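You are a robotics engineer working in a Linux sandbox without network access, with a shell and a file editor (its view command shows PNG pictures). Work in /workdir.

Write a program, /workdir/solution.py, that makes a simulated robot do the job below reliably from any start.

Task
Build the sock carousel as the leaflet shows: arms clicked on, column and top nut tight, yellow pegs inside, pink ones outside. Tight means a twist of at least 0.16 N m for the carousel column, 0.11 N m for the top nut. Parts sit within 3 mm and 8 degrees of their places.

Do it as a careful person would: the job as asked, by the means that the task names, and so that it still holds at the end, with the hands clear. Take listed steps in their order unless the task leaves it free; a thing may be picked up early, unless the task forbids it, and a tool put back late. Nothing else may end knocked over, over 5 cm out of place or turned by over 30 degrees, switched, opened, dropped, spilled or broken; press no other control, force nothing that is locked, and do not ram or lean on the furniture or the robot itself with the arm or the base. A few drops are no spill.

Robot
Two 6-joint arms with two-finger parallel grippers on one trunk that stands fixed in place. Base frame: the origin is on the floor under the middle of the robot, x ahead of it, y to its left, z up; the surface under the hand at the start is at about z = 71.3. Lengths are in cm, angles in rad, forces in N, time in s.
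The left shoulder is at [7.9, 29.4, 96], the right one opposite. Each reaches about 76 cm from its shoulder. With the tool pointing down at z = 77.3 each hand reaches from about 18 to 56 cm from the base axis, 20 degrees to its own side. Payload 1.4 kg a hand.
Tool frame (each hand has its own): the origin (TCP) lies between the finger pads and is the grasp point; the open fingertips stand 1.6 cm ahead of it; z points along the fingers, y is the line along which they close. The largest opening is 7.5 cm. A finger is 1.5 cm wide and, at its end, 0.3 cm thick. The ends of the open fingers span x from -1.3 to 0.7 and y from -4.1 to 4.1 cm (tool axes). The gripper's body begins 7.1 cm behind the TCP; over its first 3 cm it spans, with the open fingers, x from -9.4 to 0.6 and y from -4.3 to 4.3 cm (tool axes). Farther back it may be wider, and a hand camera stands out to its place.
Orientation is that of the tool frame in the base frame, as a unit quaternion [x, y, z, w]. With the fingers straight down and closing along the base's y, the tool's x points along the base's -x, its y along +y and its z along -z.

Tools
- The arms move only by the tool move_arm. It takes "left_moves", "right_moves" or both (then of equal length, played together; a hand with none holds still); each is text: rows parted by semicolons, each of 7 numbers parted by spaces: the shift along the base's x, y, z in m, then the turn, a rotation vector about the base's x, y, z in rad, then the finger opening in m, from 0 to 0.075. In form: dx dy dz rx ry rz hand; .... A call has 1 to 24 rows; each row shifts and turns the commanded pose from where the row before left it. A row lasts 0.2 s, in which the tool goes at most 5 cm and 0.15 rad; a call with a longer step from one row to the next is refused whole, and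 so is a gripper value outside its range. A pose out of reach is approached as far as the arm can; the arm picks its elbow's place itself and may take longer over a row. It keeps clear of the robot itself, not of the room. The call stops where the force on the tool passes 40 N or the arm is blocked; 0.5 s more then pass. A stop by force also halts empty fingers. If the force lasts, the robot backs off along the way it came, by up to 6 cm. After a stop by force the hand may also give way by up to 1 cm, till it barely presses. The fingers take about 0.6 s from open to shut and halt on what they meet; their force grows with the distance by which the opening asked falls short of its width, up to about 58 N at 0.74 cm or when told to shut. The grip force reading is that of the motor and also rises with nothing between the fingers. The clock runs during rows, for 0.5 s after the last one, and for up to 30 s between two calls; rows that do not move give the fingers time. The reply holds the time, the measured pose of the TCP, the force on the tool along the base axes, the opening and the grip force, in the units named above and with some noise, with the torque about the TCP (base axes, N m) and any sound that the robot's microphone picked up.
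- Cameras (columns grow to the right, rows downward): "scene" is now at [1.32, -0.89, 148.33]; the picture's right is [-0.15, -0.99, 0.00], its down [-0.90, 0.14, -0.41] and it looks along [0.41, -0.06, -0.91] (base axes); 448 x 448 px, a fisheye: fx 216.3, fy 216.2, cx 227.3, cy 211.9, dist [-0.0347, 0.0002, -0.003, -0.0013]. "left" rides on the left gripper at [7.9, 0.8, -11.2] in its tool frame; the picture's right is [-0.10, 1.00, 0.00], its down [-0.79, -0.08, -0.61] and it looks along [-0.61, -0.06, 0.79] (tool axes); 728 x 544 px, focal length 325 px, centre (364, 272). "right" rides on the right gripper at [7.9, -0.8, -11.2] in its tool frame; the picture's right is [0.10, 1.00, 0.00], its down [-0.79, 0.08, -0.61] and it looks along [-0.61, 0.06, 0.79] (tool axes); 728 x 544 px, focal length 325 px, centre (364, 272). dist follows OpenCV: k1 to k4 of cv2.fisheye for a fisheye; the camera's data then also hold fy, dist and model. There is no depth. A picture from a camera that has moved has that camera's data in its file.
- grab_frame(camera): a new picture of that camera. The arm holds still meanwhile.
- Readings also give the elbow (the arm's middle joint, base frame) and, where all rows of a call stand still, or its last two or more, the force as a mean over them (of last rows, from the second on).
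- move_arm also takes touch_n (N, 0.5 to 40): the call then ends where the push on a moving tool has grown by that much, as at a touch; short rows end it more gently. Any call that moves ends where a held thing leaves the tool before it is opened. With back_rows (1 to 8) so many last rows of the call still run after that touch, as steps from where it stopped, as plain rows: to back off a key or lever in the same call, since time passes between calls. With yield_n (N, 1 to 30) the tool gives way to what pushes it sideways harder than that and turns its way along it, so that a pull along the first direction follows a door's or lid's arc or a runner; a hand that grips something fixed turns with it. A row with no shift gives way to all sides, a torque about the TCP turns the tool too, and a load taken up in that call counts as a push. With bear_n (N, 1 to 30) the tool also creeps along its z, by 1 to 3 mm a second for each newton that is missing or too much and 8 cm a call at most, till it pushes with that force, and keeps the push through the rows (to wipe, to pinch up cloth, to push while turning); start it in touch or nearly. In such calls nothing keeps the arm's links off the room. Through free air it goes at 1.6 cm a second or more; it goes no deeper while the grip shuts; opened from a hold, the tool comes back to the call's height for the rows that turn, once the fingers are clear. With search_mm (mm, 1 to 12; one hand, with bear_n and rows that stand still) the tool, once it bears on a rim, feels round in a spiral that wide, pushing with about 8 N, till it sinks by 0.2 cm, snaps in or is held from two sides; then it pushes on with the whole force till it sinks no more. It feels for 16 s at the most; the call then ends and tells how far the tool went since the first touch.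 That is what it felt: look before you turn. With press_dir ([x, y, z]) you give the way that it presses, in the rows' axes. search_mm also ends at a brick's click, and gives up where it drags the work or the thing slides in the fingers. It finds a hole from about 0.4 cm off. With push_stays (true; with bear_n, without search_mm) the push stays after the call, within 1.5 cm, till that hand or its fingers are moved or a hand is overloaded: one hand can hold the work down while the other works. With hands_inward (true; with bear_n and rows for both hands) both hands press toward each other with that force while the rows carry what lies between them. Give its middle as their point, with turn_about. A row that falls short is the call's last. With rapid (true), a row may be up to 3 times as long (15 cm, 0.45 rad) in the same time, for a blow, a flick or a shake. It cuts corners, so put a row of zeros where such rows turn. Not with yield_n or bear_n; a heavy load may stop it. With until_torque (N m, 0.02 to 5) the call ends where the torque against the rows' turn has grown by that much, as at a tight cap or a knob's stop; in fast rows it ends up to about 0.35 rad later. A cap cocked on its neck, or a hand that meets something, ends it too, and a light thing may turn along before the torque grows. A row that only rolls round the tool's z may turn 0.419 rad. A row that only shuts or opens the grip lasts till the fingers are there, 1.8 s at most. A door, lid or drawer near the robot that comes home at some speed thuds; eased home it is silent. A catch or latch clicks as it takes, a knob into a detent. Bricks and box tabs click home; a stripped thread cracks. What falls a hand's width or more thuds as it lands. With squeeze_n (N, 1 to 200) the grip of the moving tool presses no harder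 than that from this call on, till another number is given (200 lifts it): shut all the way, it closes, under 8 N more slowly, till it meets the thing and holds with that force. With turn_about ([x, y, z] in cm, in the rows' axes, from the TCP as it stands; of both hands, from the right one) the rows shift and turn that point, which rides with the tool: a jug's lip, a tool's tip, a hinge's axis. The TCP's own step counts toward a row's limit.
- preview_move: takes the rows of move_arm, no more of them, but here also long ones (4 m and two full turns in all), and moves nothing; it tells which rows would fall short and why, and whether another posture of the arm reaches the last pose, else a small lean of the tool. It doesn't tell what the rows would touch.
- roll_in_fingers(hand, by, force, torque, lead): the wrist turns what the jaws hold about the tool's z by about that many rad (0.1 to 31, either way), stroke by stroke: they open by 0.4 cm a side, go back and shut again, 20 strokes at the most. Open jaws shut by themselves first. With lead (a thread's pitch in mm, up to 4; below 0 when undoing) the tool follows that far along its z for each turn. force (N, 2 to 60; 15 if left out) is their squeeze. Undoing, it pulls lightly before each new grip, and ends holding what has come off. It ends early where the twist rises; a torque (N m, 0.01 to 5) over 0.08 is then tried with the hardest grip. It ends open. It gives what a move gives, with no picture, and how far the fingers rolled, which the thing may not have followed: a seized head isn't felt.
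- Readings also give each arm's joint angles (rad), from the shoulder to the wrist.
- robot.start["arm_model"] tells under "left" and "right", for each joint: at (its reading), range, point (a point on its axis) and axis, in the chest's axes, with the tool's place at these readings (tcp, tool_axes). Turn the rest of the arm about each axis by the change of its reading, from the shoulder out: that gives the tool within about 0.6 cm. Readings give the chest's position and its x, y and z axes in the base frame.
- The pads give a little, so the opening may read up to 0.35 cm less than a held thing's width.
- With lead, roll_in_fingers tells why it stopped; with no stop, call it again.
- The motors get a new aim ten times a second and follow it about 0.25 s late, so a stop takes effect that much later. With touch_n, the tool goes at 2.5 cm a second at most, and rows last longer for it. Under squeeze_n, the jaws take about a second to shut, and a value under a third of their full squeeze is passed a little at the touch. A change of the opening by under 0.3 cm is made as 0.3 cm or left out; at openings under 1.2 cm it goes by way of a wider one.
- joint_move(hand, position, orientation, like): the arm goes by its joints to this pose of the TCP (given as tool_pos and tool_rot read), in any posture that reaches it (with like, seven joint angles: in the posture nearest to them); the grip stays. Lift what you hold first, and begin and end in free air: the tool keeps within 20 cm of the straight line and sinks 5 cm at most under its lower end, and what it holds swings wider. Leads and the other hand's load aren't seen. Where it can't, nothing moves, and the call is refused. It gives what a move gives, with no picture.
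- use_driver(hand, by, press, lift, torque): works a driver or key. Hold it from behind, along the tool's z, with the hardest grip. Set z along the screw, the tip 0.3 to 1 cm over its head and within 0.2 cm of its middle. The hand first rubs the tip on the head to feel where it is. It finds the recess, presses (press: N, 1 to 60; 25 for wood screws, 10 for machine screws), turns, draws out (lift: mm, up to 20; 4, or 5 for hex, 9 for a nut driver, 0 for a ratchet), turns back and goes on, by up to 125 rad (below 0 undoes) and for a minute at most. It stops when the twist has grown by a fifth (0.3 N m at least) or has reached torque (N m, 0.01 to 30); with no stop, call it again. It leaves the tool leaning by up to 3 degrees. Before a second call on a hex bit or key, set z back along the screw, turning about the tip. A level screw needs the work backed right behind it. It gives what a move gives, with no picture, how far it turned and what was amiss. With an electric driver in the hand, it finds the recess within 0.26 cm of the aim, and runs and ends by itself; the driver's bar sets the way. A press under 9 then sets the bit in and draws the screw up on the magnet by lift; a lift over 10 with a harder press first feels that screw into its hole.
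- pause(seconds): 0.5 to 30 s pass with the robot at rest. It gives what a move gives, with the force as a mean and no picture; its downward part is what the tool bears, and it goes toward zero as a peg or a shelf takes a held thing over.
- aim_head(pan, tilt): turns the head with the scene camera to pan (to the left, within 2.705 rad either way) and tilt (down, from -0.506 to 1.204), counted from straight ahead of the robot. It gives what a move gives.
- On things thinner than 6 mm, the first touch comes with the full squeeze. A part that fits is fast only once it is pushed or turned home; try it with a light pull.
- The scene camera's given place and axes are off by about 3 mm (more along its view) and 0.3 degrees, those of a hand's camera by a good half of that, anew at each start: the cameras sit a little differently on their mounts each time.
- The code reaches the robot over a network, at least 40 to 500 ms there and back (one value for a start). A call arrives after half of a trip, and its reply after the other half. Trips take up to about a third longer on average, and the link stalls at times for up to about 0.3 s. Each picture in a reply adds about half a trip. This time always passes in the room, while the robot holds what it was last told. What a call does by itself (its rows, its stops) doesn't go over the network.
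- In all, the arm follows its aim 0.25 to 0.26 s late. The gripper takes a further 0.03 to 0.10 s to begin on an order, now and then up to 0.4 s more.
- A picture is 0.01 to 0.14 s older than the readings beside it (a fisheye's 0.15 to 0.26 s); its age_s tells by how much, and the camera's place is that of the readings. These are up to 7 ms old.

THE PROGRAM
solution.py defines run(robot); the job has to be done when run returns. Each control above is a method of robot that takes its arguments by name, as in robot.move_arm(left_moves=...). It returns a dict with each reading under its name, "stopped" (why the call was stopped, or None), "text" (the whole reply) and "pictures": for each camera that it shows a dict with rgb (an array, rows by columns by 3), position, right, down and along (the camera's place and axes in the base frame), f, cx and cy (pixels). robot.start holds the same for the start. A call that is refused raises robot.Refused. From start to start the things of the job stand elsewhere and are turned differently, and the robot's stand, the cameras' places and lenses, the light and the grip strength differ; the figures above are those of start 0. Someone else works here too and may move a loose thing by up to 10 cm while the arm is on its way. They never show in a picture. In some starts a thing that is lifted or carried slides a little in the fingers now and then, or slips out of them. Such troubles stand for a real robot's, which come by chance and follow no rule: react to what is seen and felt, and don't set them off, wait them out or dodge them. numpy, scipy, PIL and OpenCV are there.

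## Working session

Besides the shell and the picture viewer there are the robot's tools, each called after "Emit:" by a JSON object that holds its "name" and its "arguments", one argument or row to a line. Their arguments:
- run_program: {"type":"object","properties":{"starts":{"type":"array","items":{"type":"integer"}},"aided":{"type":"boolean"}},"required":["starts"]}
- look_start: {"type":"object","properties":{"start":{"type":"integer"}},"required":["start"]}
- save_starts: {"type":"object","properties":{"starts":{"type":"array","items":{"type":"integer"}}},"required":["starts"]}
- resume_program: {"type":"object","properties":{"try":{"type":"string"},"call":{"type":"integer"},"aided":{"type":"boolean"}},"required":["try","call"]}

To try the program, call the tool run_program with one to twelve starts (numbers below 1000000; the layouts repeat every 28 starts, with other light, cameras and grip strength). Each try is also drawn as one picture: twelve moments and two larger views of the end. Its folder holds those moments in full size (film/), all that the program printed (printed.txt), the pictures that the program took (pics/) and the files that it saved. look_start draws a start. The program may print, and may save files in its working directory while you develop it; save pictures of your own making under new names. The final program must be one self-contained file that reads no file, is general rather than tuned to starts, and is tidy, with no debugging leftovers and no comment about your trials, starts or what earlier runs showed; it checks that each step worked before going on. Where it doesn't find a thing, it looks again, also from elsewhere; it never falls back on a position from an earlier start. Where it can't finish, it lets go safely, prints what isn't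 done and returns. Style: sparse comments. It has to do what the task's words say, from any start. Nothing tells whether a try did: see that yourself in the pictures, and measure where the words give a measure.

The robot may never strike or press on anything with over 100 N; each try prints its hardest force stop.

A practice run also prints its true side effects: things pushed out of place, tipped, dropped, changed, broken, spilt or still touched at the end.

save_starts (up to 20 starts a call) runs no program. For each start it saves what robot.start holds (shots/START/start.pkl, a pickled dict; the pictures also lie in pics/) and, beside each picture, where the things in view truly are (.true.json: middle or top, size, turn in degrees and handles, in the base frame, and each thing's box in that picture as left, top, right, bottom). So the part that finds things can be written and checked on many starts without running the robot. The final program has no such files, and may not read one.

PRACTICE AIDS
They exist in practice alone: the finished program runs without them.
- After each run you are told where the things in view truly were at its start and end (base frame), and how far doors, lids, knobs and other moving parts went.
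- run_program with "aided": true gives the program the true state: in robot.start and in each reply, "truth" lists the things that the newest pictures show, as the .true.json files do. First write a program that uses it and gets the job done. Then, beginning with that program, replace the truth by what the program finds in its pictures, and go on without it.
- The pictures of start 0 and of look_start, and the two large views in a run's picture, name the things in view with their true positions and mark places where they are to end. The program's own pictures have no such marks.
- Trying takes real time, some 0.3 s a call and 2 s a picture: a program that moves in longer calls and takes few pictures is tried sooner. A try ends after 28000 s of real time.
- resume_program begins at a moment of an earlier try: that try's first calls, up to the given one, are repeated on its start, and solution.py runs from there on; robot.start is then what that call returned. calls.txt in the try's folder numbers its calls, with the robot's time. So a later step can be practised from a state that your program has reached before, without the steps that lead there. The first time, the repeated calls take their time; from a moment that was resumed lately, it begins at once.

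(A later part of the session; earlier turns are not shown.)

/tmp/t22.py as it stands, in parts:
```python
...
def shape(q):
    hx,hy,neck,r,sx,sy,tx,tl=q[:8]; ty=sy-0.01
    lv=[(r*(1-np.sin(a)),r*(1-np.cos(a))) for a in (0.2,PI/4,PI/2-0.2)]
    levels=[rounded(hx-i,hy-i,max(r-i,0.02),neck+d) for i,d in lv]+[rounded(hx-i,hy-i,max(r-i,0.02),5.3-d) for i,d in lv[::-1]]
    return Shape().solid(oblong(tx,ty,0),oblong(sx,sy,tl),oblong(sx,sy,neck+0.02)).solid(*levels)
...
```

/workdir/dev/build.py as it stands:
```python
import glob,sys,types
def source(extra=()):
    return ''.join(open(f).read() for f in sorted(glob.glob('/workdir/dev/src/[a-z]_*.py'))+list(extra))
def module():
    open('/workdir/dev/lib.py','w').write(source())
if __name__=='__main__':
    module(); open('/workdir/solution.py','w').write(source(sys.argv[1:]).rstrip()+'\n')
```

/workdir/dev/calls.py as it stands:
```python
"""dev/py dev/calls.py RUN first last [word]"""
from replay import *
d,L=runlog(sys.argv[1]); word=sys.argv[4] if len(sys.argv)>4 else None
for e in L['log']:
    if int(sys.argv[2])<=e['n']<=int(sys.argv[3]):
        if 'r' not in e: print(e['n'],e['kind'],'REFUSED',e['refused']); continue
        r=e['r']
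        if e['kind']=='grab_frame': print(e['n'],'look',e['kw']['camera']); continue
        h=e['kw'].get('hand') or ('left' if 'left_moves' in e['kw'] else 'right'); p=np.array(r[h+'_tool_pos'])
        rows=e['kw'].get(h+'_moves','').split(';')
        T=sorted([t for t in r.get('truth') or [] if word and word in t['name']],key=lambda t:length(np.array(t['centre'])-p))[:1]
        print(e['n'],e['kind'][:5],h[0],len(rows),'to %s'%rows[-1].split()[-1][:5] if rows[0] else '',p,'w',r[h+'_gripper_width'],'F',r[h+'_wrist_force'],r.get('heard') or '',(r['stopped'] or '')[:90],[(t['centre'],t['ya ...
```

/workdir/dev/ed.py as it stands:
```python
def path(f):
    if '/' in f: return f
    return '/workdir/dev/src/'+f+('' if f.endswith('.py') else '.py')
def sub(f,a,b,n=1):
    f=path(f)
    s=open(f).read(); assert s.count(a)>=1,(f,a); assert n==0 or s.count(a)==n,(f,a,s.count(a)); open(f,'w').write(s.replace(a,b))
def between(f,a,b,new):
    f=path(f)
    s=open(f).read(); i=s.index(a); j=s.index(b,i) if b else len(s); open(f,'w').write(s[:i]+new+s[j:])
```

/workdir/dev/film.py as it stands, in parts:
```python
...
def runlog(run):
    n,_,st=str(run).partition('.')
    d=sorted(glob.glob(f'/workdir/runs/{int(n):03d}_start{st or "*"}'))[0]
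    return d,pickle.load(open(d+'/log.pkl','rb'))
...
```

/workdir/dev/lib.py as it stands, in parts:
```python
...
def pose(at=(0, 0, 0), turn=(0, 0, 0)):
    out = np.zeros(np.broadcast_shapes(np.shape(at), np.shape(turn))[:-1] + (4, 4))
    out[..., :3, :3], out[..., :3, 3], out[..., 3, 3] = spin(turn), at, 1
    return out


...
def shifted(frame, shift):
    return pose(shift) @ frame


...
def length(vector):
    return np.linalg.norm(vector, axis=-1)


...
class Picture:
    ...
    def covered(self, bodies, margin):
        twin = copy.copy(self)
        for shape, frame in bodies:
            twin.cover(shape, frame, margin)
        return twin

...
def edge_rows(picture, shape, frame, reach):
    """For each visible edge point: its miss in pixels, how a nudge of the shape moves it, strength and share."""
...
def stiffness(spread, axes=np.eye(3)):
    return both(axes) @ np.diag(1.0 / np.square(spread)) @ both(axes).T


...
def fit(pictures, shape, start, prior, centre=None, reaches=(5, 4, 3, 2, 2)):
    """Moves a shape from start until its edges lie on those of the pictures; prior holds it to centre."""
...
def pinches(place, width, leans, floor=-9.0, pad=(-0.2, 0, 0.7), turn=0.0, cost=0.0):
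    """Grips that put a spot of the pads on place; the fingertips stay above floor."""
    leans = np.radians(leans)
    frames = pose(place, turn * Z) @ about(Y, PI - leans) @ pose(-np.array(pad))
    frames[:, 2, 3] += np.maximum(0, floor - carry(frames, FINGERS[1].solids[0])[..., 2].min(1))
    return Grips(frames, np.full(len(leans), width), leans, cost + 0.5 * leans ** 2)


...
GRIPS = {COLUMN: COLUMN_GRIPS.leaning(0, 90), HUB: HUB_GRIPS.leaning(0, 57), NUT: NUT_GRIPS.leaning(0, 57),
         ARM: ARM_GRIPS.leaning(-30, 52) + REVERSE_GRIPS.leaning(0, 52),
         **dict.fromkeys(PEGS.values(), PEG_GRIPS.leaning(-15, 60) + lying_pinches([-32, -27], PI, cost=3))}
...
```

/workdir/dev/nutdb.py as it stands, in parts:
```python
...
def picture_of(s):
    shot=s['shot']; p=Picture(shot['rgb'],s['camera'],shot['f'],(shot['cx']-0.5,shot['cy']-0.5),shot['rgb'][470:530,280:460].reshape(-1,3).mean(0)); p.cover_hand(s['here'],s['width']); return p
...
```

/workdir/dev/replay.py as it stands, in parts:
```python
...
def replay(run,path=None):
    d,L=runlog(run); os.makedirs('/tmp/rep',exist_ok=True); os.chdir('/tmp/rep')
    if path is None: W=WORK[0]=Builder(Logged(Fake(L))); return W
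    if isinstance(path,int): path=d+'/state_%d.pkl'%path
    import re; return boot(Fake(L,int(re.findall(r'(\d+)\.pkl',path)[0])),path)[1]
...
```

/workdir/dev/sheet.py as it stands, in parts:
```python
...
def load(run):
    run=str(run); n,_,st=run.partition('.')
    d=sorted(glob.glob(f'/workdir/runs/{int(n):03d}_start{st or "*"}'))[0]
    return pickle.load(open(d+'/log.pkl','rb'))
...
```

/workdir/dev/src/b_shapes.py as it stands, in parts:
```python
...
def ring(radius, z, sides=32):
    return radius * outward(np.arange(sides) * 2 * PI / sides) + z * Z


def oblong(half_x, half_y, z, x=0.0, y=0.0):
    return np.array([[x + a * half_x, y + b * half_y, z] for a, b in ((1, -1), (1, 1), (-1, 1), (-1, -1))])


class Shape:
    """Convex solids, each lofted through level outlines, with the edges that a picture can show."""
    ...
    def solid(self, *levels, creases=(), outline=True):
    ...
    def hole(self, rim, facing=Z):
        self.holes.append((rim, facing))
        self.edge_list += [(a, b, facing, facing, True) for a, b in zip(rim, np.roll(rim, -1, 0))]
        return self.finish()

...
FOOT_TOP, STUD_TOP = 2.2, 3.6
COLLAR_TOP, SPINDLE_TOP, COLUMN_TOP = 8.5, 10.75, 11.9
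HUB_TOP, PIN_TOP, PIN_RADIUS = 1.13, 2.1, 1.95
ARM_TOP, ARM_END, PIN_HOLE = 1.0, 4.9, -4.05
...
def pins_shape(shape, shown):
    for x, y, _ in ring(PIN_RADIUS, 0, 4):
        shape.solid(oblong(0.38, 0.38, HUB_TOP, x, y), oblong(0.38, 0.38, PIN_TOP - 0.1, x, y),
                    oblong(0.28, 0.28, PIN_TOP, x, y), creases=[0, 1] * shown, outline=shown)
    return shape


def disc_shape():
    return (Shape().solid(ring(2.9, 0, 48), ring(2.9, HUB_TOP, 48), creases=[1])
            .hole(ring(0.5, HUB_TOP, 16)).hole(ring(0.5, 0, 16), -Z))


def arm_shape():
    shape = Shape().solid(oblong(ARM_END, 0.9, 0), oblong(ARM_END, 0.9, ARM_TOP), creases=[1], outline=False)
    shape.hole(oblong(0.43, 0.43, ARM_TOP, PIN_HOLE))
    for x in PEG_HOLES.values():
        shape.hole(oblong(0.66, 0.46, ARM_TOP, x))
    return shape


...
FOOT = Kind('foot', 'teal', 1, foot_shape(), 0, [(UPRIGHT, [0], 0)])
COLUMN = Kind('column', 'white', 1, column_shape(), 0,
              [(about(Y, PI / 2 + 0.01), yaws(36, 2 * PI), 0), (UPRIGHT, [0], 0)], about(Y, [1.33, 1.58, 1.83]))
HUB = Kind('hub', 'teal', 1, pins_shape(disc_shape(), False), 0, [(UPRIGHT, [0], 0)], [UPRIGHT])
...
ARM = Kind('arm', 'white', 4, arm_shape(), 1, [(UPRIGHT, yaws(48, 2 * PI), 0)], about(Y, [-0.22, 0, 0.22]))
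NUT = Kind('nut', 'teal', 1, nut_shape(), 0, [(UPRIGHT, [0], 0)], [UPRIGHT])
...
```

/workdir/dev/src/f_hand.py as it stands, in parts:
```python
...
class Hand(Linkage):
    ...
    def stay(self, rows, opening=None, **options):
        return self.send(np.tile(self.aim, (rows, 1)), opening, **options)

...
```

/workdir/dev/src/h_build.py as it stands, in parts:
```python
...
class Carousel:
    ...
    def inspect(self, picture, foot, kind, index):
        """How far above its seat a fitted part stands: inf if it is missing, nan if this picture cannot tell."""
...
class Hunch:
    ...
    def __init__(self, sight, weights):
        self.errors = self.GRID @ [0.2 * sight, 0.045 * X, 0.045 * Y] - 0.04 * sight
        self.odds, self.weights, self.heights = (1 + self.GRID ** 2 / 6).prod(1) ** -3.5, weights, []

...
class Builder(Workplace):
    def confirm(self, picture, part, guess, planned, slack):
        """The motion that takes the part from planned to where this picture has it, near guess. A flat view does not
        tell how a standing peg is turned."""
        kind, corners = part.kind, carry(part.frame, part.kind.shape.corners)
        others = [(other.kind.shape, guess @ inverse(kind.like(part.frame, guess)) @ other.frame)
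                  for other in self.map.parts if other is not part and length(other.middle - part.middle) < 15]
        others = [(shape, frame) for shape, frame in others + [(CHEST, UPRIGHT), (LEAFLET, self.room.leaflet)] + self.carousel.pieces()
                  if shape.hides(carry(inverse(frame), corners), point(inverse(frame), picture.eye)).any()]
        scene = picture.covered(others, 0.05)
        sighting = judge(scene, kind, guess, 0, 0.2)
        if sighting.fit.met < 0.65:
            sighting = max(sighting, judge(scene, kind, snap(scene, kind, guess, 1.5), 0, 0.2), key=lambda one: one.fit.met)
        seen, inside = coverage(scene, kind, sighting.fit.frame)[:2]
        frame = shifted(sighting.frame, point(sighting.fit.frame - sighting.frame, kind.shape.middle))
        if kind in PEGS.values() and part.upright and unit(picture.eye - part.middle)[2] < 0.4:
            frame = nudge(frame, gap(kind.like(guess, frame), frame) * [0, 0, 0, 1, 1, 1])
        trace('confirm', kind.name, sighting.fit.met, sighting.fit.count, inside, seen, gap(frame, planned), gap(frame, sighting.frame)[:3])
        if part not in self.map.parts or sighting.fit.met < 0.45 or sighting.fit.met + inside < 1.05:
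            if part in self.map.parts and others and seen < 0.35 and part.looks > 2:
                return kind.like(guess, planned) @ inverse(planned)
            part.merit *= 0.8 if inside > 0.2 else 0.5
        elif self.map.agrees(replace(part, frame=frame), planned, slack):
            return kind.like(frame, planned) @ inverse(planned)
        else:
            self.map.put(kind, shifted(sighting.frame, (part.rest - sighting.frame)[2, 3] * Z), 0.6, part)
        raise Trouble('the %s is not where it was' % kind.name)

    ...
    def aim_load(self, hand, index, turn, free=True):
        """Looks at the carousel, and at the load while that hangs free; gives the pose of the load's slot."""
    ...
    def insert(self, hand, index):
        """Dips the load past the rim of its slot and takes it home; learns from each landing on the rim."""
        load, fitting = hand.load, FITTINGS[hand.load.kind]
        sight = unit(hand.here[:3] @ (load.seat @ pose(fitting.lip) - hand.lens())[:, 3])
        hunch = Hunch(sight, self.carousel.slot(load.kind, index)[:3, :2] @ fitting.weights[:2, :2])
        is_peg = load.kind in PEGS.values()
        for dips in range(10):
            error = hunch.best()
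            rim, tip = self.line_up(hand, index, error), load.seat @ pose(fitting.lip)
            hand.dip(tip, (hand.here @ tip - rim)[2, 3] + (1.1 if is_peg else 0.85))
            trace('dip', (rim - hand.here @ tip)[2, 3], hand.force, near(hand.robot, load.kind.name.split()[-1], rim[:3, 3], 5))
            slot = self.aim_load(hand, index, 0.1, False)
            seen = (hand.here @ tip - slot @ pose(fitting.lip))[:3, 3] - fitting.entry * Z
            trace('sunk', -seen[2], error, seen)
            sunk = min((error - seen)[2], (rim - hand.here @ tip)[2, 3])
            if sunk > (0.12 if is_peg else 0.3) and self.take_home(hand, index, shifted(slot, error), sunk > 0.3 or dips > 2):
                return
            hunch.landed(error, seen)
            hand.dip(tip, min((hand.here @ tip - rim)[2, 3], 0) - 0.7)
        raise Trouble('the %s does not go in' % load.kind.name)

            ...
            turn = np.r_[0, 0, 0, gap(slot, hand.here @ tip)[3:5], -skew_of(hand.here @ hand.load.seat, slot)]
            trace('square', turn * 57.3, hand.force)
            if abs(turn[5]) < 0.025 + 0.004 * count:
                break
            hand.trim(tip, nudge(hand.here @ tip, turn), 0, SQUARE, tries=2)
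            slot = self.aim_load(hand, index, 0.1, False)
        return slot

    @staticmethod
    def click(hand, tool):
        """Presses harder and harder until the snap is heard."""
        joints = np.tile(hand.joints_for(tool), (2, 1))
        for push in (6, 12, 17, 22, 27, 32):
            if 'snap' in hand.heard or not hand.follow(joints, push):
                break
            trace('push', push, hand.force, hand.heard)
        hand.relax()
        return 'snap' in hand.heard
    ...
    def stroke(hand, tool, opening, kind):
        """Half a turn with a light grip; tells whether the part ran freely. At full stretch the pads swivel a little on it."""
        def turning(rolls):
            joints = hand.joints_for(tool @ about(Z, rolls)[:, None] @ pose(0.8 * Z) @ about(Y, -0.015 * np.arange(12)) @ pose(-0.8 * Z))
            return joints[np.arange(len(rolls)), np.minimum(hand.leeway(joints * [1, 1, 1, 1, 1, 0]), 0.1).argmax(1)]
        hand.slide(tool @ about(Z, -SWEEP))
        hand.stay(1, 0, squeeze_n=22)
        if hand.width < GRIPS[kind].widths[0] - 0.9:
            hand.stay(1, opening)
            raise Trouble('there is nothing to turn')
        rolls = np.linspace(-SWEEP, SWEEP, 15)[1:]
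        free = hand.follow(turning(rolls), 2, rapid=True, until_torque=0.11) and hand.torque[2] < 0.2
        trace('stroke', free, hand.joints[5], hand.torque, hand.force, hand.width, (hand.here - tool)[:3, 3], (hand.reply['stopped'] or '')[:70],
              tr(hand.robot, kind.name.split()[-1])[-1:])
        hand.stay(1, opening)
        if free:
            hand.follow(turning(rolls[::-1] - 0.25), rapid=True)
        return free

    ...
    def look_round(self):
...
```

```bash
cd /workdir && cat > /tmp/e.py <<'EOF'
from ed import *
sub('b_shapes',"PIN_RADIUS = 1.13, 2.1, 1.95","PIN_RADIUS = 1.2, 2.1, 1.95")
between('b_shapes',"        shape.solid(oblong(0.38, 0.38, HUB_TOP","    return shape\n\n\ndef disc","""        shape.solid(oblong(0.4, 0.4, HUB_TOP, x, y), oblong(0.4, 0.4, PIN_TOP - 0.1, x, y),
                    oblong(0.3, 0.3, PIN_TOP, x, y), creases=[1] * shown, outline=shown)
""")
between('b_shapes',"    return (Shape().solid(ring(2.9, 0, 48)","\n\ndef arm_shape","""    return (Shape().solid(ring(2.84, 0, 48), ring(2.9, 0.06, 48), ring(2.9, HUB_TOP - 0.06, 48), ring(2.84, HUB_TOP, 48))
            .hole(ring(0.53, HUB_TOP, 16)).hole(ring(0.53, 0, 16), -Z))
""")
sub('h_build',"- 0.04 * sight","- 0.05 * sight")
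sub('h_build',"""            slot = self.aim_load(hand, index, 0.1, False)
            seen = (hand.here @ tip - slot""","""            slot, tip = self.aim_load(hand, index, 0.1, load.kind is COLUMN), load.seat @ pose(fitting.lip)
            seen = (hand.here @ tip - slot""")
EOF
dev/py /tmp/e.py
cat > dev/t_foot.py <<'EOF'
from nutdb import *
import inspect
D=pickle.load(open('/tmp/columndb.pkl','rb')); S=[]
def foot(R=6.6,h1=1.18,r2=6.4,h2=1.38,r4=4.2,h4=1.8,r3=2.0,sr=0.38,sc=0.1,sw=0.1,st=3.6,c0=0.01):
    return (Shape().solid(ring(R-c0,0,64),ring(R, c0, 64), ring(R, h1, 64), ring(r2, h2, 64),ring(r4,h4,64), ring(r3, FOOT_TOP, 64))
            .solid(ring(sr, FOOT_TOP, 12), ring(sr, st - sc, 12), ring(sr-sw, st, 12)))
prior=stiffness([.4,.4,.3,.02,.02,.05])
for d in D:
    for s in d['shots'][:2]:
        s['p']=picture_of(s); s['p']=s['p'].covered([(COLUMN.shape,shifted(pose(s['true']),-5.95*Z))],0.4)
        if fit([s['p']],FOOT.shape,s['foot'],prior,reaches=(2,2)).met>0.65: S.append(s)
print(len(S))
P={k:v.default for k,v in inspect.signature(foot).parameters.items()}
def score(P,keep=False):
    sh=foot(**P); tot=0
    for s in S:
        r=fit([s['p']],sh,s['foot'],prior,reaches=(2,2))
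        miss,_,st,share=edge_rows(s['p'],sh,r.frame,2); tot+=(share*np.minimum(st/15,1)*np.exp(-(miss/0.6)**2/2)).sum()/share.sum()
        if keep: s['foot']=r.frame
    return tot/len(S)
score(P,True); best=score(P,True); print(best)
for step in (0.06,0.03,0.02,0.01):
    for k in P:
        if k in ('R','r4','st'): continue
        for sg in (1,-1):
            while True:
                Q=dict(P); Q[k]=round(P[k]+sg*step*(5 if k=='r3' else 1),3)
                if Q[k]<0.005: break
                v=score(Q)
                if v>best+0.0007: best,P=v,Q
                else: break
    best=score(P,True); print(round(best,3),P,flush=True)
EOF
timeout 500 dev/py dev/t_foot.py; awk -F'[][]' '$2>=440 && $2<=470' runs/060_start39/trace.txt | cut -c1-210; dev/py dev/calls.py 60.39 455 465 | cut -c1-160
```

```text
51
0.8067132001407447
0.808 {'R': 6.6, 'h1': 1.18, 'r2': 6.4, 'h2': 1.38, 'r4': 4.2, 'h4': 1.8, 'r3': 2.0, 'sr': 0.38, 'sc': 0.16, 'sw': 0.1, 'st': 3.6, 'c0': 0.07}
0.812 {'R': 6.6, 'h1': 1.18, 'r2': 6.43, 'h2': 1.38, 'r4': 4.2, 'h4': 1.8, 'r3': 2.0, 'sr': 0.38, 'sc': 0.19, 'sw': 0.1, 'st': 3.6, 'c0': 0.1}
0.81 {'R': 6.6, 'h1': 1.18, 'r2': 6.43, 'h2': 1.38, 'r4': 4.2, 'h4': 1.8, 'r3': 2.0, 'sr': 0.38, 'sc': 0.19, 'sw': 0.1, 'st': 3.6, 'c0': 0.1}
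0.816 {'R': 6.6, 'h1': 1.18, 'r2': 6.42, 'h2': 1.38, 'r4': 4.2, 'h4': 1.79, 'r3': 2.0, 'sr': 0.38, 'sc': 0.19, 'sw': 0.1, 'st': 3.6, 'c0': 0.1}
[440] drag from [-0.26 -0.11 -0.19 -0.01  0.01 -0.  ] [-6.8 -4.6  4.6] [([67.8, -4.0, 75.1], -41.0, 0, 74.0)]
[441] drag to [-2.86 -1.08 -0.49  0.01 -0.01 -0.01] [5.7 1.9 0.5] [-2.82 -1.03  0.  ]
[443] dragged [([65.0, -5.0, 75.1], -41.0, 0, 74.0)]
[443] move hub 57.92 right [0.8] [0.32] [0.] None [66.72 -5.1  75.05]
[445] confirm hub 0.28 85.00 0.87 1.00 [-1.64  0.06  0.01 -0.    0.    0.02] [-0.01 -0.    0.01]
[445] TROUBLE the hub is not where it was
[452] search hub 1 1
[452] move hub 9.63 left [0.91] [1.11] [5.65] None [65.42 -4.97 75.05]
[454] confirm hub 0.76 59.83 0.61 0.63 [-0.02  0.1   0.01 -0.   -0.    0.02] [-0.03  0.03  0.01]
[458] confirm hub 0.67 54.17 0.59 0.58 [-0.34  0.19  0.06  0.   -0.    0.06] [-0.29  0.25  0.06]
[459] pick miss [ 0.06  0.24 -0.11  0.01  0.   -0.  ]
[460] TROUBLE the hub is not held properly
[470] search hub 1 1
[470] move hub 7.56 left [0.91] [1.11] [5.65] None [67.34 -6.57 75.05]
455 move_ l 9 to 0.075 [61.82 -3.39 78.94] w 7.49 F [-2.5, 1.6, 1.4]   []
456 move_ l 5 to 0.075 [62.07 -3.42 78.99] w 7.49 F [-6.8, 3.8, 1.4]   []
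457 move_ l 5 to 0.075 [61.9  -3.01 78.15] w 7.49 F [2.5, -0.6, 1.5]   []
458 look left
459 move_ l 3 to 0.075 [62.71 -4.31 76.47] w 7.49 F [-7.9, 4.3, 1.0]   []
460 move_ l 1 to 0.000 [62.82 -4.37 76.69] w 2.02 F [-6.2, 3.1, 3.1]   []
461 move_ l 2 to 0.068 [62.82 -4.38 76.7 ] w 6.86 F [-4.1, 2.8, 2.0]   []
462 move_ l 7 to 0.068 [62.93 -4.44 80.03] w 6.86 F [0.7, 0.7, -2.7]   []
463 look left
464 move_ l 24 to 0.068 [ 20.04  45.58 102.26] w 6.86 F [2.1, 2.4, 1.2]   []
465 move_ l 3 to 0.068 [ 12.59  47.47 102.29] w 6.86 F [-0.2, 2.1, 2.3]   []
```

```bash
cd /workdir && sed -n 95,251p dev/src/e_space.py; dev/py dev/film.py 60.39 "[454,458,463,445]" 2 1 >/dev/null
```

```text
    def clearance(self, points):
        """The largest of MARGINS by which a set of points keeps clear, or 0; over the last two axes."""
        return np.max([margin * free.all(-1) for margin, free in self.free(points)], 0)

    def crowding(self, points):
        return sum((~free).sum(-1) / margin for margin, free in self.free(points))

    def arm_clearance(self, arm, joints, points):
        """Like clearance, for a whole arm. The robot also refuses poses that meet its trunk by its own reckoning."""
        links, allowed = arm.links(np.nan_to_num(joints)), arm.leeway(joints) > 0
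        if (links[-1][..., 0, 3] < 34).any():
            allowed &= (np.abs(carry(arm.read_tool(np.nan_to_num(joints)), GUARDED_POINTS)) > TRUNK + [1, 1, 0.5]).any(-1).all(-1)
        return self.clearance(arm_points(links, points)) * allowed


# ---------------------------------------------------------------- ways to hold a part

@dataclass
class Grips:
    """Tool poses in a part's frame, with the width held and the lean away from straight above."""
    frames: np.ndarray
    widths: np.ndarray
    leans: np.ndarray
    costs: np.ndarray

    def __getitem__(self, index):
        return Grips(self.frames[index], self.widths[index], self.leans[index], self.costs[index])

    def __add__(self, other):
        return Grips(*map(np.concatenate, zip(vars(self).values(), vars(other).values())))

    def leaning(self, least, most):
        return self[np.abs(np.degrees(self.leans) - (least + most) / 2) < (most - least) / 2 + 0.5]

    def openings(self, play):
        return np.minimum(self.widths + play * (self.widths > 0), WIDE)


def pinches(place, width, leans, floor=-9.0, pad=(-0.2, 0, 0.7), turn=0.0, cost=0.0):
    """Grips that put a spot of the pads on place; the fingertips stay above floor."""
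    leans = np.radians(leans)
    frames = pose(place, turn * Z) @ about(Y, PI - leans) @ pose(-np.array(pad))
    frames[:, 2, 3] += np.maximum(0, floor - carry(frames, FINGERS[1].solids[0])[..., 2].min(1))
    return Grips(frames, np.full(len(leans), width), leans, cost + 0.5 * leans ** 2)


def touches(leans, rolls):
    """Grips that put the lowest spot of the shut fingertips on the origin."""
    leans, rolls = np.radians(list(product(leans, rolls))).T
    frames = about(Y, PI - leans) @ about(Z, rolls)
    tips = carry(frames, oblong(0.57, 0.3, 1.6, -0.13))
    share = np.exp(-20 * tips[..., 2:])
    frames[:, :3, 3] = -(share * tips).sum(1) / share.sum(1)
    return Grips(frames, 0 * leans, leans, 0.5 * leans ** 2)


def lying_pinches(leans, turn, z=4.65, widths=(1.98, 1.38), cost=0.0):
    """Fingertip grips on a peg that lies on either of its sides; with no turn they point toward its tip."""
    grips = []
    for (rest, _, _), width in zip(PEG_RESTS[1:], widths):
        frame = shifted(lying_at(PEGS['pink'], rest, 0, np.zeros(3)), -TABLE * Z)
        grips.append(pinches(point(frame, z * Z) * (X + Y), width, leans, 0.2, TIPS, heading(-frame[:3, 2]) + turn, cost))
        grips[-1].frames = inverse(frame) @ grips[-1].frames
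    return grips[0] + grips[1]


def variants(kind, frame):
    """The poses that are the same to a gripper."""
    return frame @ about(Z, yaws(1 if kind is ARM else 2 if kind in PEGS.values() else 36, 2 * PI))


FLAT_LEANS = [-30, -15, 0, 10, 20, 30, 40, 46, 52, 57]
PEG_LEANS = [-30, -15, 0, 10, 20, 30, 40, 50, 60]
SIDE_LEANS = [side * lean for side in (-1, 1) for lean in (30, 40, 50, 60, 68, 75, 90, 102, 115, 130)]
CROSS_LEANS = [side * lean for side in (-1, 1) for lean in (50, 70, 90, 110, 130)]
TIPS = (-0.1, 0, 1.2)
PEG_GRIPS = (pinches((0, 0, 4.8), 1.38, PEG_LEANS, PEG_NECK + 0.35)
             + pinches((0, 0, 4.8), 1.98, PEG_LEANS, PEG_NECK + 0.35, turn=PI / 2, cost=2.5))
PEG_GRIPS.costs += np.minimum(4 * (PEG_GRIPS.leans - 0.25) ** 2, 2.5)
COLUMN_GRIPS = pinches((0, 0, 7.0), 2.85, [0], pad=(0, 0, 0.8)) + pinches((0, 0, 5.5), 2.85, SIDE_LEANS, pad=(-0.4, 0, 0.6))
HUB_GRIPS, NUT_GRIPS = pinches((0, 0, 0.5), 5.8, FLAT_LEANS, 0.2), pinches((0, 0, 1.0), 2.85, FLAT_LEANS, 0.5)
ARM_GRIPS = pinches((PIN_HOLE + 0.2, 0, 0.5), 1.8, FLAT_LEANS, 0.2)
REVERSE_GRIPS = pinches((PIN_HOLE + 0.8, 0, 0.5), 1.8, FLAT_LEANS, 0.2, turn=PI, cost=0.9)
RAISING = lying_pinches([-32, -27], PI) + lying_pinches([42, 47, 52, 57], 0, cost=5)
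# grips for fitting a part: the camera sees both the part and its slot
GRIPS = {COLUMN: COLUMN_GRIPS.leaning(0, 90), HUB: HUB_GRIPS.leaning(0, 57), NUT: NUT_GRIPS.leaning(0, 57),
         ARM: ARM_GRIPS.leaning(-30, 52) + REVERSE_GRIPS.leaning(0, 52),
         **dict.fromkeys(PEGS.values(), PEG_GRIPS.leaning(-15, 60) + lying_pinches([-32, -27], PI, cost=3))}
# grips for moving a part about on the table
CARRIES = {COLUMN: sum((pinches((0, 0, z), 2.85, CROSS_LEANS, pad=TIPS, cost=0.7) for z in (2.2, 4.5, 6.8)), COLUMN_GRIPS),
           HUB: HUB_GRIPS + pinches((-0.9, 0, 0.7), 5.65, FLAT_LEANS[-4:], 0.2, TIPS, cost=0.7),
           NUT: NUT_GRIPS + pinches((-0.3, 0, 1.5), 2.75, FLAT_LEANS[-6:] + [62], 0.5, TIPS, cost=0.7),
           ARM: sum([pinches((x, 0, 0.5), 1.8, FLAT_LEANS[1::2], 0.2, turn=turn) for x in (-1.5, 1, 3.8) for turn in (0, PI)]
                    + [pinches((4.3 * side, 0, 0.6), 1.8, FLAT_LEANS[-4:], 0.2, TIPS, PI * (side > 0), 0.7) for side in (-1, 1)],
                    ARM_GRIPS + REVERSE_GRIPS),
           **dict.fromkeys(PEGS.values(), RAISING + lying_pinches([0, 25], 0) + lying_pinches([0, 25, 47, 57], PI)
                           + lying_pinches([0, 20, 35, 47, 57], PI / 2, PEG_TOP / 2, (PEG_TOP, PEG_TOP), 3))}
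PEG_CARRIES = sum((pinches((0, 0, 4.95), width, [59, 63, 66], PEG_NECK, TIPS, turn, 1 + turn / 2)
                   for width, turn in ((1.38, 0), (1.98, PI / 2))), replace(PEG_GRIPS, costs=0.3 * PEG_GRIPS.costs))
# how a standing peg comes to rest between the pads: its turn and its width there
PEG_HOLDS = [(0, 1.38), (PI / 2, 1.98), (1, 2.3), (-1, 2.3)]
TOUCHES = touches([0], [0]) + touches([15, 30, 40, 46, 52], [0, -60, 60])
LONG_TOUCHES = TOUCHES + touches([46, 52, 57], [-90, 90])
FLAT_TOUCHES = LONG_TOUCHES + touches([65, 72, 79], [-90, -60, 60, 90])
STRADDLES = pinches((2, 0, 0.2), 2.4, [-15, 0, 15, 30, 45]) + pinches((2, 0, 0.2), 2.4, [-15, 0, 15, 30, 45], turn=PI)


@dataclass
class Handle:
    """Where and how the shut fingertips drag a part, by how much at most, and the share of their way that it follows."""
    spots: np.ndarray
    grips: Grips
    spans: tuple
    share: float = 1.0
    push: float = 2.5
    hooks: bool = False
    cost: float = 3.0
    upright: bool = True


HANDLES = {HUB: [Handle(np.array([HUB_TOP * Z]), TOUCHES, (3, 6, 9, 12)), Handle(ring(0.9, HUB_TOP + 0.3, 6), LONG_TOUCHES, (3,), 0.6)],
           NUT: [Handle(ring(2.0, NUT_TOP - 0.4, 12), LONG_TOUCHES, (3, 6), push=0.8, hooks=True),
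                 Handle(ring(0.7, NUT_TOP, 8), LONG_TOUCHES, (3,), 0.4)],
           ARM: [Handle(np.array([(0, 2.4, 0.55), (0, -2.4, 0.55), (6.4, 0, 0.55), (-6.4, 0, 0.55)]), LONG_TOUCHES, (4, 7, 10),
                        push=0.8, hooks=True),
                 Handle(np.outer(list(PEG_HOLES.values()), X) + ARM_TOP * Z, TOUCHES, (3, 6), cost=6)],
           **dict.fromkeys(PEGS.values(), [Handle(np.array([PEG_TOP * Z]), FLAT_TOUCHES, (6,), push=1.5, cost=15),
                                           Handle(ring(0.5, 3, 4), FLAT_TOUCHES, (3,), 0.6, 1.5, cost=8, upright=False)])}


@dataclass
class Move:
    """Carrying a part with one grip from source to target; index is its slot, unless it is only set down again."""
    cost: float
    part: Part
    hand: 'Hand'
    grip: Grips
    source: np.ndarray
    target: np.ndarray
    index: int = None
    spin: float = 0.0
    handle: Handle = None

    @property
    def way(self):
        return self.handle.share * (self.target - self.source)[:3, 3]

    def settled(self, width):
        """This move, after the pads have turned a standing peg so that it shows this width."""
        planned, askew = heading(self.grip.frames[0, :3, 1]) - PI / 2, gap(self.source, self.part.frame)[5]
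        turn, width = min(PEG_HOLDS, key=lambda hold: abs(hold[1] - 0.08 - width) + 0.05 * abs(wrap(hold[0] - planned - askew, PI)))
        back = about(Z, wrap(planned - turn, PI))
        grip = replace(self.grip, frames=inverse(back) @ self.grip.frames, widths=np.array([width]))
        return replace(self, grip=grip, source=self.source @ back, target=self.target @ back)
```

View /workdir/dev/a.png

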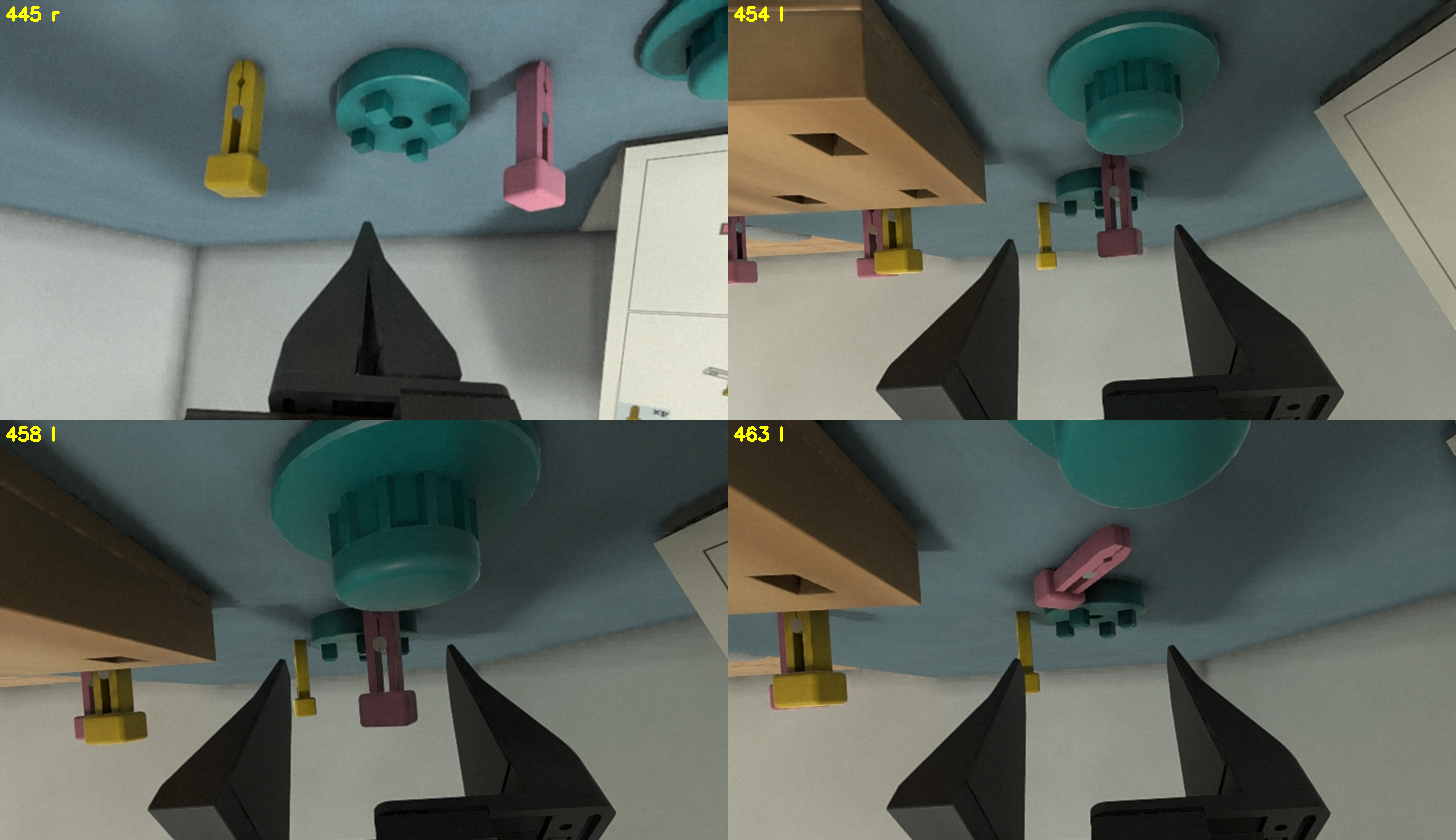

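```bash
cd /workdir && cat > /tmp/e.py <<'EOF'
from ed import *
sub('e_space',"pinches((-0.9, 0, 0.7), 5.65,","pinches((-0.45, 0, 0.7), 5.75,")
sub('h_build',"""        if hand.width < GRIPS[kind].widths[0] - 0.9:
            hand.stay(1, opening)
""","""        if abs(hand.width - GRIPS[kind].widths[0]) > 0.6:
            hand.stay(1, opening)
            self.carousel.unchecked = [(kind, 0)]
""")
sub('h_build',"""    @staticmethod
    def stroke(hand,""","""    def stroke(self, hand,""")
EOF
dev/py /tmp/e.py; grep -h "\] stroke" runs/060*/trace.txt | sed 's/.*\] \([0-9.]*\) \[ *[-0-9. ]*\] .*/\1/' | sort -n | uniq -c | sed -n '1,3p;$p'; awk -F'[][]' '$2>=728 && $2<=812' runs/060_start33/trace.txt | grep -v "land\|met " | cut -c1-170; echo;  awk -F'[][]' '$2>=790 && $2<=830' runs/060_start41/trace.txt | grep -v "land\|met " | cut -c1-170; echo; awk -F'[][]' '$2>=280 && $2<=327' runs/060_start42/trace.txt | grep -v "land" | cut -c1-190
```

```text
     30 2.88
     11 2.89
     14 2.90
      5 3.04
[728]    arm 0.95 44.00 [-0.05  0.18  0.01 -0.   -0.01  0.  ]
[730]    arm 0.86 47.00 [-0.1   0.32  0.01  0.   -0.01  0.  ]
[730] move pink peg 13.57 right [0.] [0.] [1.38] None [ 41.7  -38.13  74.83]
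[732] confirm pink peg 0.90 54.64 1.00 1.00 [ 0.08  0.15 -0.23  0.01 -0.    0.01] [ 0.04  0.   -0.07]
[734] confirm pink peg 0.85 61.89 1.00 1.00 [ 0.03 -0.12  0.19 -0.    0.   -0.01] [-0.13 -0.01  0.19]
[735] pick miss [ 0.05 -0.01 -0.06  0.   -0.    0.  ]
[739]    held 0.97 39.69 [-4.64  0.02  1.16]
[745] set down [([41.2, -38.4, 74.9], 57.0, 82, 73.5)]
[749] move pink peg 11.73 right [0.] [0.] [1.38] None [ 41.56 -38.05  74.8 ]
[752] confirm pink peg 0.92 58.87 1.00 1.00 [ 0.04  0.13 -0.2  -0.   -0.    0.01] [-0.   -0.    0.01]
[754] confirm pink peg 0.95 77.57 1.00 1.00 [ 0.09  0.01  0.1  -0.   -0.   -0.01] [-0.02 -0.04  0.1 ]
[756] pick miss [ 0.12 -0.04 -0.09  0.    0.   -0.  ]
[761]    held 0.98 55.92 [ 4.71 -0.05  1.24]
[769] set down [([38.3, -25.5, 85.6], 106.0, 1, 82.9), ([31.6, -32.2, 74.9], -82.0, 82, 73.5), ([39.3, -29.1, 85.6], 106.0, 1, 82.9)]
[773] TROUBLE no hand can take hold of the pink peg
[778] search pink peg 1 1
[778] TROUBLE no hand can take hold of the pink peg
[783] search pink peg 1 1
[783] move pink peg 54.81 right [0.26] [0.03] [0.] None [ 31.42 -32.11  74.72]
[785] confirm pink peg 0.92 58.10 0.98 1.00 [-0.01 -0.07  0.1  -0.    0.   -0.  ] [-0.01  0.    0.01]
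[787] drag from [-0.46  0.1   0.03  0.    0.02  0.  ] [-1.7 -1.3  5.6] []
[788] drag to [ 2.29  0.25 -0.01  0.01  0.03  0.  ] [-2.5 -0.6  2. ] [1.8 0.  0. ]
[790] dragged [([38.3, -25.5, 85.6], 106.0, 1, 82.9), ([30.9, -21.1, 85.6], -168.0, 1, 82.9), ([33.0, -32.1, 74.6], -168.0, 85, 73.6), ([27.3, -21.9, 85.6], 12.0, 1, 82.9
[790] move pink peg 8.91 right [-0.47] [0.11] [1.98] None [ 32.8  -31.91  74.51]
[792] confirm pink peg 0.94 57.33 0.90 1.00 [ 0.03 -0.08 -0.08 -0.   -0.01 -0.02] [ 0.    0.01 -0.04]
[794] confirm pink peg 0.80 73.12 0.90 1.00 [-0.02  0.11 -0.15 -0.   -0.    0.01] [ 0.01  0.02 -0.15]
[795] pick miss [ 0.11  0.01 -0.13 -0.   -0.01 -0.  ]
[799]    held 0.86 56.06 [3.85 0.02 3.67]
[807] set down [([30.1, -42.0, 76.7], -60.0, 3, 74.0)]
[811] move pink peg 2.66 right [0.17] [0.04] [1.38] 1 [ 30.15 -41.72  76.64]

[792] move pink peg 13.02 left [1.05] [1.66] [1.98] None [71.01  4.25 76.64]
[794] confirm pink peg 0.81 57.49 0.00 0.05 [0.29 0.03 0.07 0.   0.   0.  ] [-0.29  0.04  0.07]
[794] TROUBLE the pink peg is not where it was
[794] move pink peg 17.07 left [1.03] [2.32] [1.98] None [71.79  4.21 76.64]
[796] confirm pink peg 0.75 57.30 0.85 1.00 [ 0.1  -0.26  0.07 -0.    0.   -0.  ] [-0.26  0.08  0.07]
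[796] TROUBLE the pink peg is not where it was
[798] move pink peg 15.14 left [1.05] [1.66] [1.98] None [71.47  4.13 76.65]
[800] confirm pink peg 0.87 57.55 0.00 0.06 [-0.13  0.09  0.1  -0.   -0.   -0.  ] [-0.44  0.04  0.1 ]
[800] TROUBLE the pink peg is not where it was
[800] move pink peg 15.72 left [1.1] [2.39] [1.98] None [71.74  4.19 76.65]
[802] confirm pink peg 0.85 59.81 0.93 1.00 [-0.64 -0.12  0.02 -0.    0.    0.12] [-0.04 -0.    0.01]
[806] confirm pink peg 0.92 75.98 0.96 1.00 [-0.04  0.19  0.05 -0.   -0.   -0.  ] [-0.38 -0.05  0.05]
[807] pick miss [-0.19 -0.06 -0.13  0.    0.01 -0.  ]
[811]    held 0.85 67.40 [ 4.46 -0.06  3.4 ]
[819] set down [([39.4, -1.0, 76.7], 25.0, 1, 74.0)]
[823] move pink peg 7.67 left [-0.26] [1.08] [1.38] 2 [39.25 -1.23 76.65]
[825] confirm pink peg 0.53 26.08 0.16 0.31 [-0.01 -0.03  0.01  0.   -0.    0.21] [-0.   -0.    0.01]
[825] TROUBLE the pink peg is not where it was
[825] move pink peg 4.94 left [-0.26] [1.08] [1.38] 2 [39.67 -0.67 76.65]
[828] confirm pink peg 0.94 28.16 1.00 1.00 [-0.44 -0.4   0.16 -0.    0.   -0.02] [0.   0.   0.01]
[830] confirm pink peg 0.89 35.55 0.99 1.00 [ 0.14  0.11  0.    0.   -0.    0.01] [0. 0. 0.]

   [281] met 0.80/106 0.83/176 dz 0.03 spun [-0.06  0.01  0.12] [  0.   -0.  -15.5] [(164.0, 0)] 
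[281] inspect hub 0 0.12 met 0.93 77.73 colour 0.98 0.97
[281] move arm 3.36 right [0.35] [0.96] [1.8] 3 [ 49.19 -16.51  74.49]
[283] confirm arm 0.98 144.00 0.03 1.00 [-0.04 -0.    0.03 -0.    0.   -0.  ] [ 0.   -0.02  0.03]
[283] TROUBLE the arm is not where it was
[283] move arm 4.02 right [0.35] [0.96] [1.8] 3 [ 40.39 -15.4   74.5 ]
[285] confirm arm 0.97 144.00 0.90 1.00 [ 0.02  0.14  0.03 -0.    0.    0.  ] [-0. -0.  0.]
[287] confirm arm 0.97 180.00 0.89 1.00 [-0.04  0.05 -0.1  -0.    0.   -0.  ] [ 0.01  0.08 -0.1 ]
[288] pick miss [ 0.02  0.01  0.1   0.   -0.   -0.  ]
[292]    held 0.88 158.00 [3.13 0.05 2.67]
   [292] met 0.84/71 0.86/75 dz 0.08 spun [-0.02 -0.01  0.02] [  0.   -0.  -15.7] [(164.0, 0)] SKEW seen 0.5 true 1 ERR arm lean 20 along -0.08 prior -0.08 lat 0.02
[292] TROUBLE the arm is held too much askew
[295]    held 0.92 158.00 [3.12 0.05 2.68]
[302] set down [([36.6, 1.8, 74.6], -90.0, 4, 74.0)]
[306] move arm 3.27 right [0.17] [0.02] [1.8] None [36.04  1.83 74.5 ]
[308] confirm arm 0.99 134.00 0.94 1.00 [ 0.09  0.05  0.08 -0.    0.   -0.  ] [-0.    0.01 -0.01]
[311] confirm arm 0.97 158.00 0.97 1.00 [-0.02  0.21  0.08  0.    0.    0.  ] [ 0.   -0.05  0.08]
[312] pick miss [-0.05 -0.08 -0.15 -0.01  0.    0.  ]
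[317]    held 0.94 142.00 [1.75 0.02 1.88]
[323] set down [([34.0, -52.9, 74.5], 90.0, 1, 74.0)]
[327] move arm 3.63 right [0.7] [1.14] [1.8] 3 [ 33.04 -53.03  74.5 ]
```

```bash
cd /workdir && cat > /tmp/e.py <<'EOF'
from ed import *
sub('h_build',"sighting.fit.met + inside < 1.05","sighting.fit.met + max(inside, 0.25) < 1.05")
EOF
dev/py /tmp/e.py; cat > /tmp/t.py <<'EOF'
from replay import *
import io,contextlib
for run in sys.argv[1:]:
    W=replay(run); L=runlog(run)[1]
    with contextlib.redirect_stdout(io.StringIO()):
        try: W.look_round()
        except Exception as e: err=e
    T={}
    for e in L['log'][:44]:
        for t in e.get('r',{}).get('truth') or []: T[t['name'],tuple(t['centre'])]=t
    print(run,W.robot.n,len(W.map.parts),' '.join('%s %.2f/%.2f'%(p.kind.name[:3],p.merit,min(length(np.array(t['centre'])-p.middle) for t in T.values())) for p in W.map.parts if p.kind in (COLUMN,HUB,NUT,ARM)))
EOF
(dev/py /tmp/t.py 60.29 60.33 60.34 & dev/py /tmp/t.py 60.39 60.41 60.42; wait) 2>&1 | cut -c1-200; dev/go
```

```text
60.39 15 17 arm 0.99/0.15 arm 0.96/0.13 nut 0.93/0.16 hub 0.88/0.22 col 0.78/0.34 arm 0.56/0.03 arm 0.54/0.11
60.41 11 17 arm 0.99/0.27 arm 0.91/0.16 arm 0.85/0.27 nut 0.81/0.15 arm 0.79/0.21 col 0.67/0.40 hub 0.59/0.18
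60.42 13 18 arm 0.99/0.46 arm 0.99/0.44 arm 0.97/0.41 hub 0.94/0.34 arm 0.90/0.44 nut 0.63/0.25 col 0.59/0.36
60.29 23 17 arm 0.99/0.73 arm 0.96/0.69 arm 0.89/0.73 col 0.86/0.75 nut 0.83/0.74 arm 0.82/0.69 hub 0.81/0.70
60.33 31 17 arm 0.94/0.21 arm 0.91/0.18 nut 0.89/0.41 arm 0.83/0.34 hub 0.74/0.48 col 0.57/0.38 arm 0.41/0.39
60.34 19 17 arm 0.99/0.66 hub 0.95/0.74 arm 0.91/0.77 arm 0.87/0.70 col 0.86/0.76 nut 0.80/0.75 arm 0.77/0.75
```

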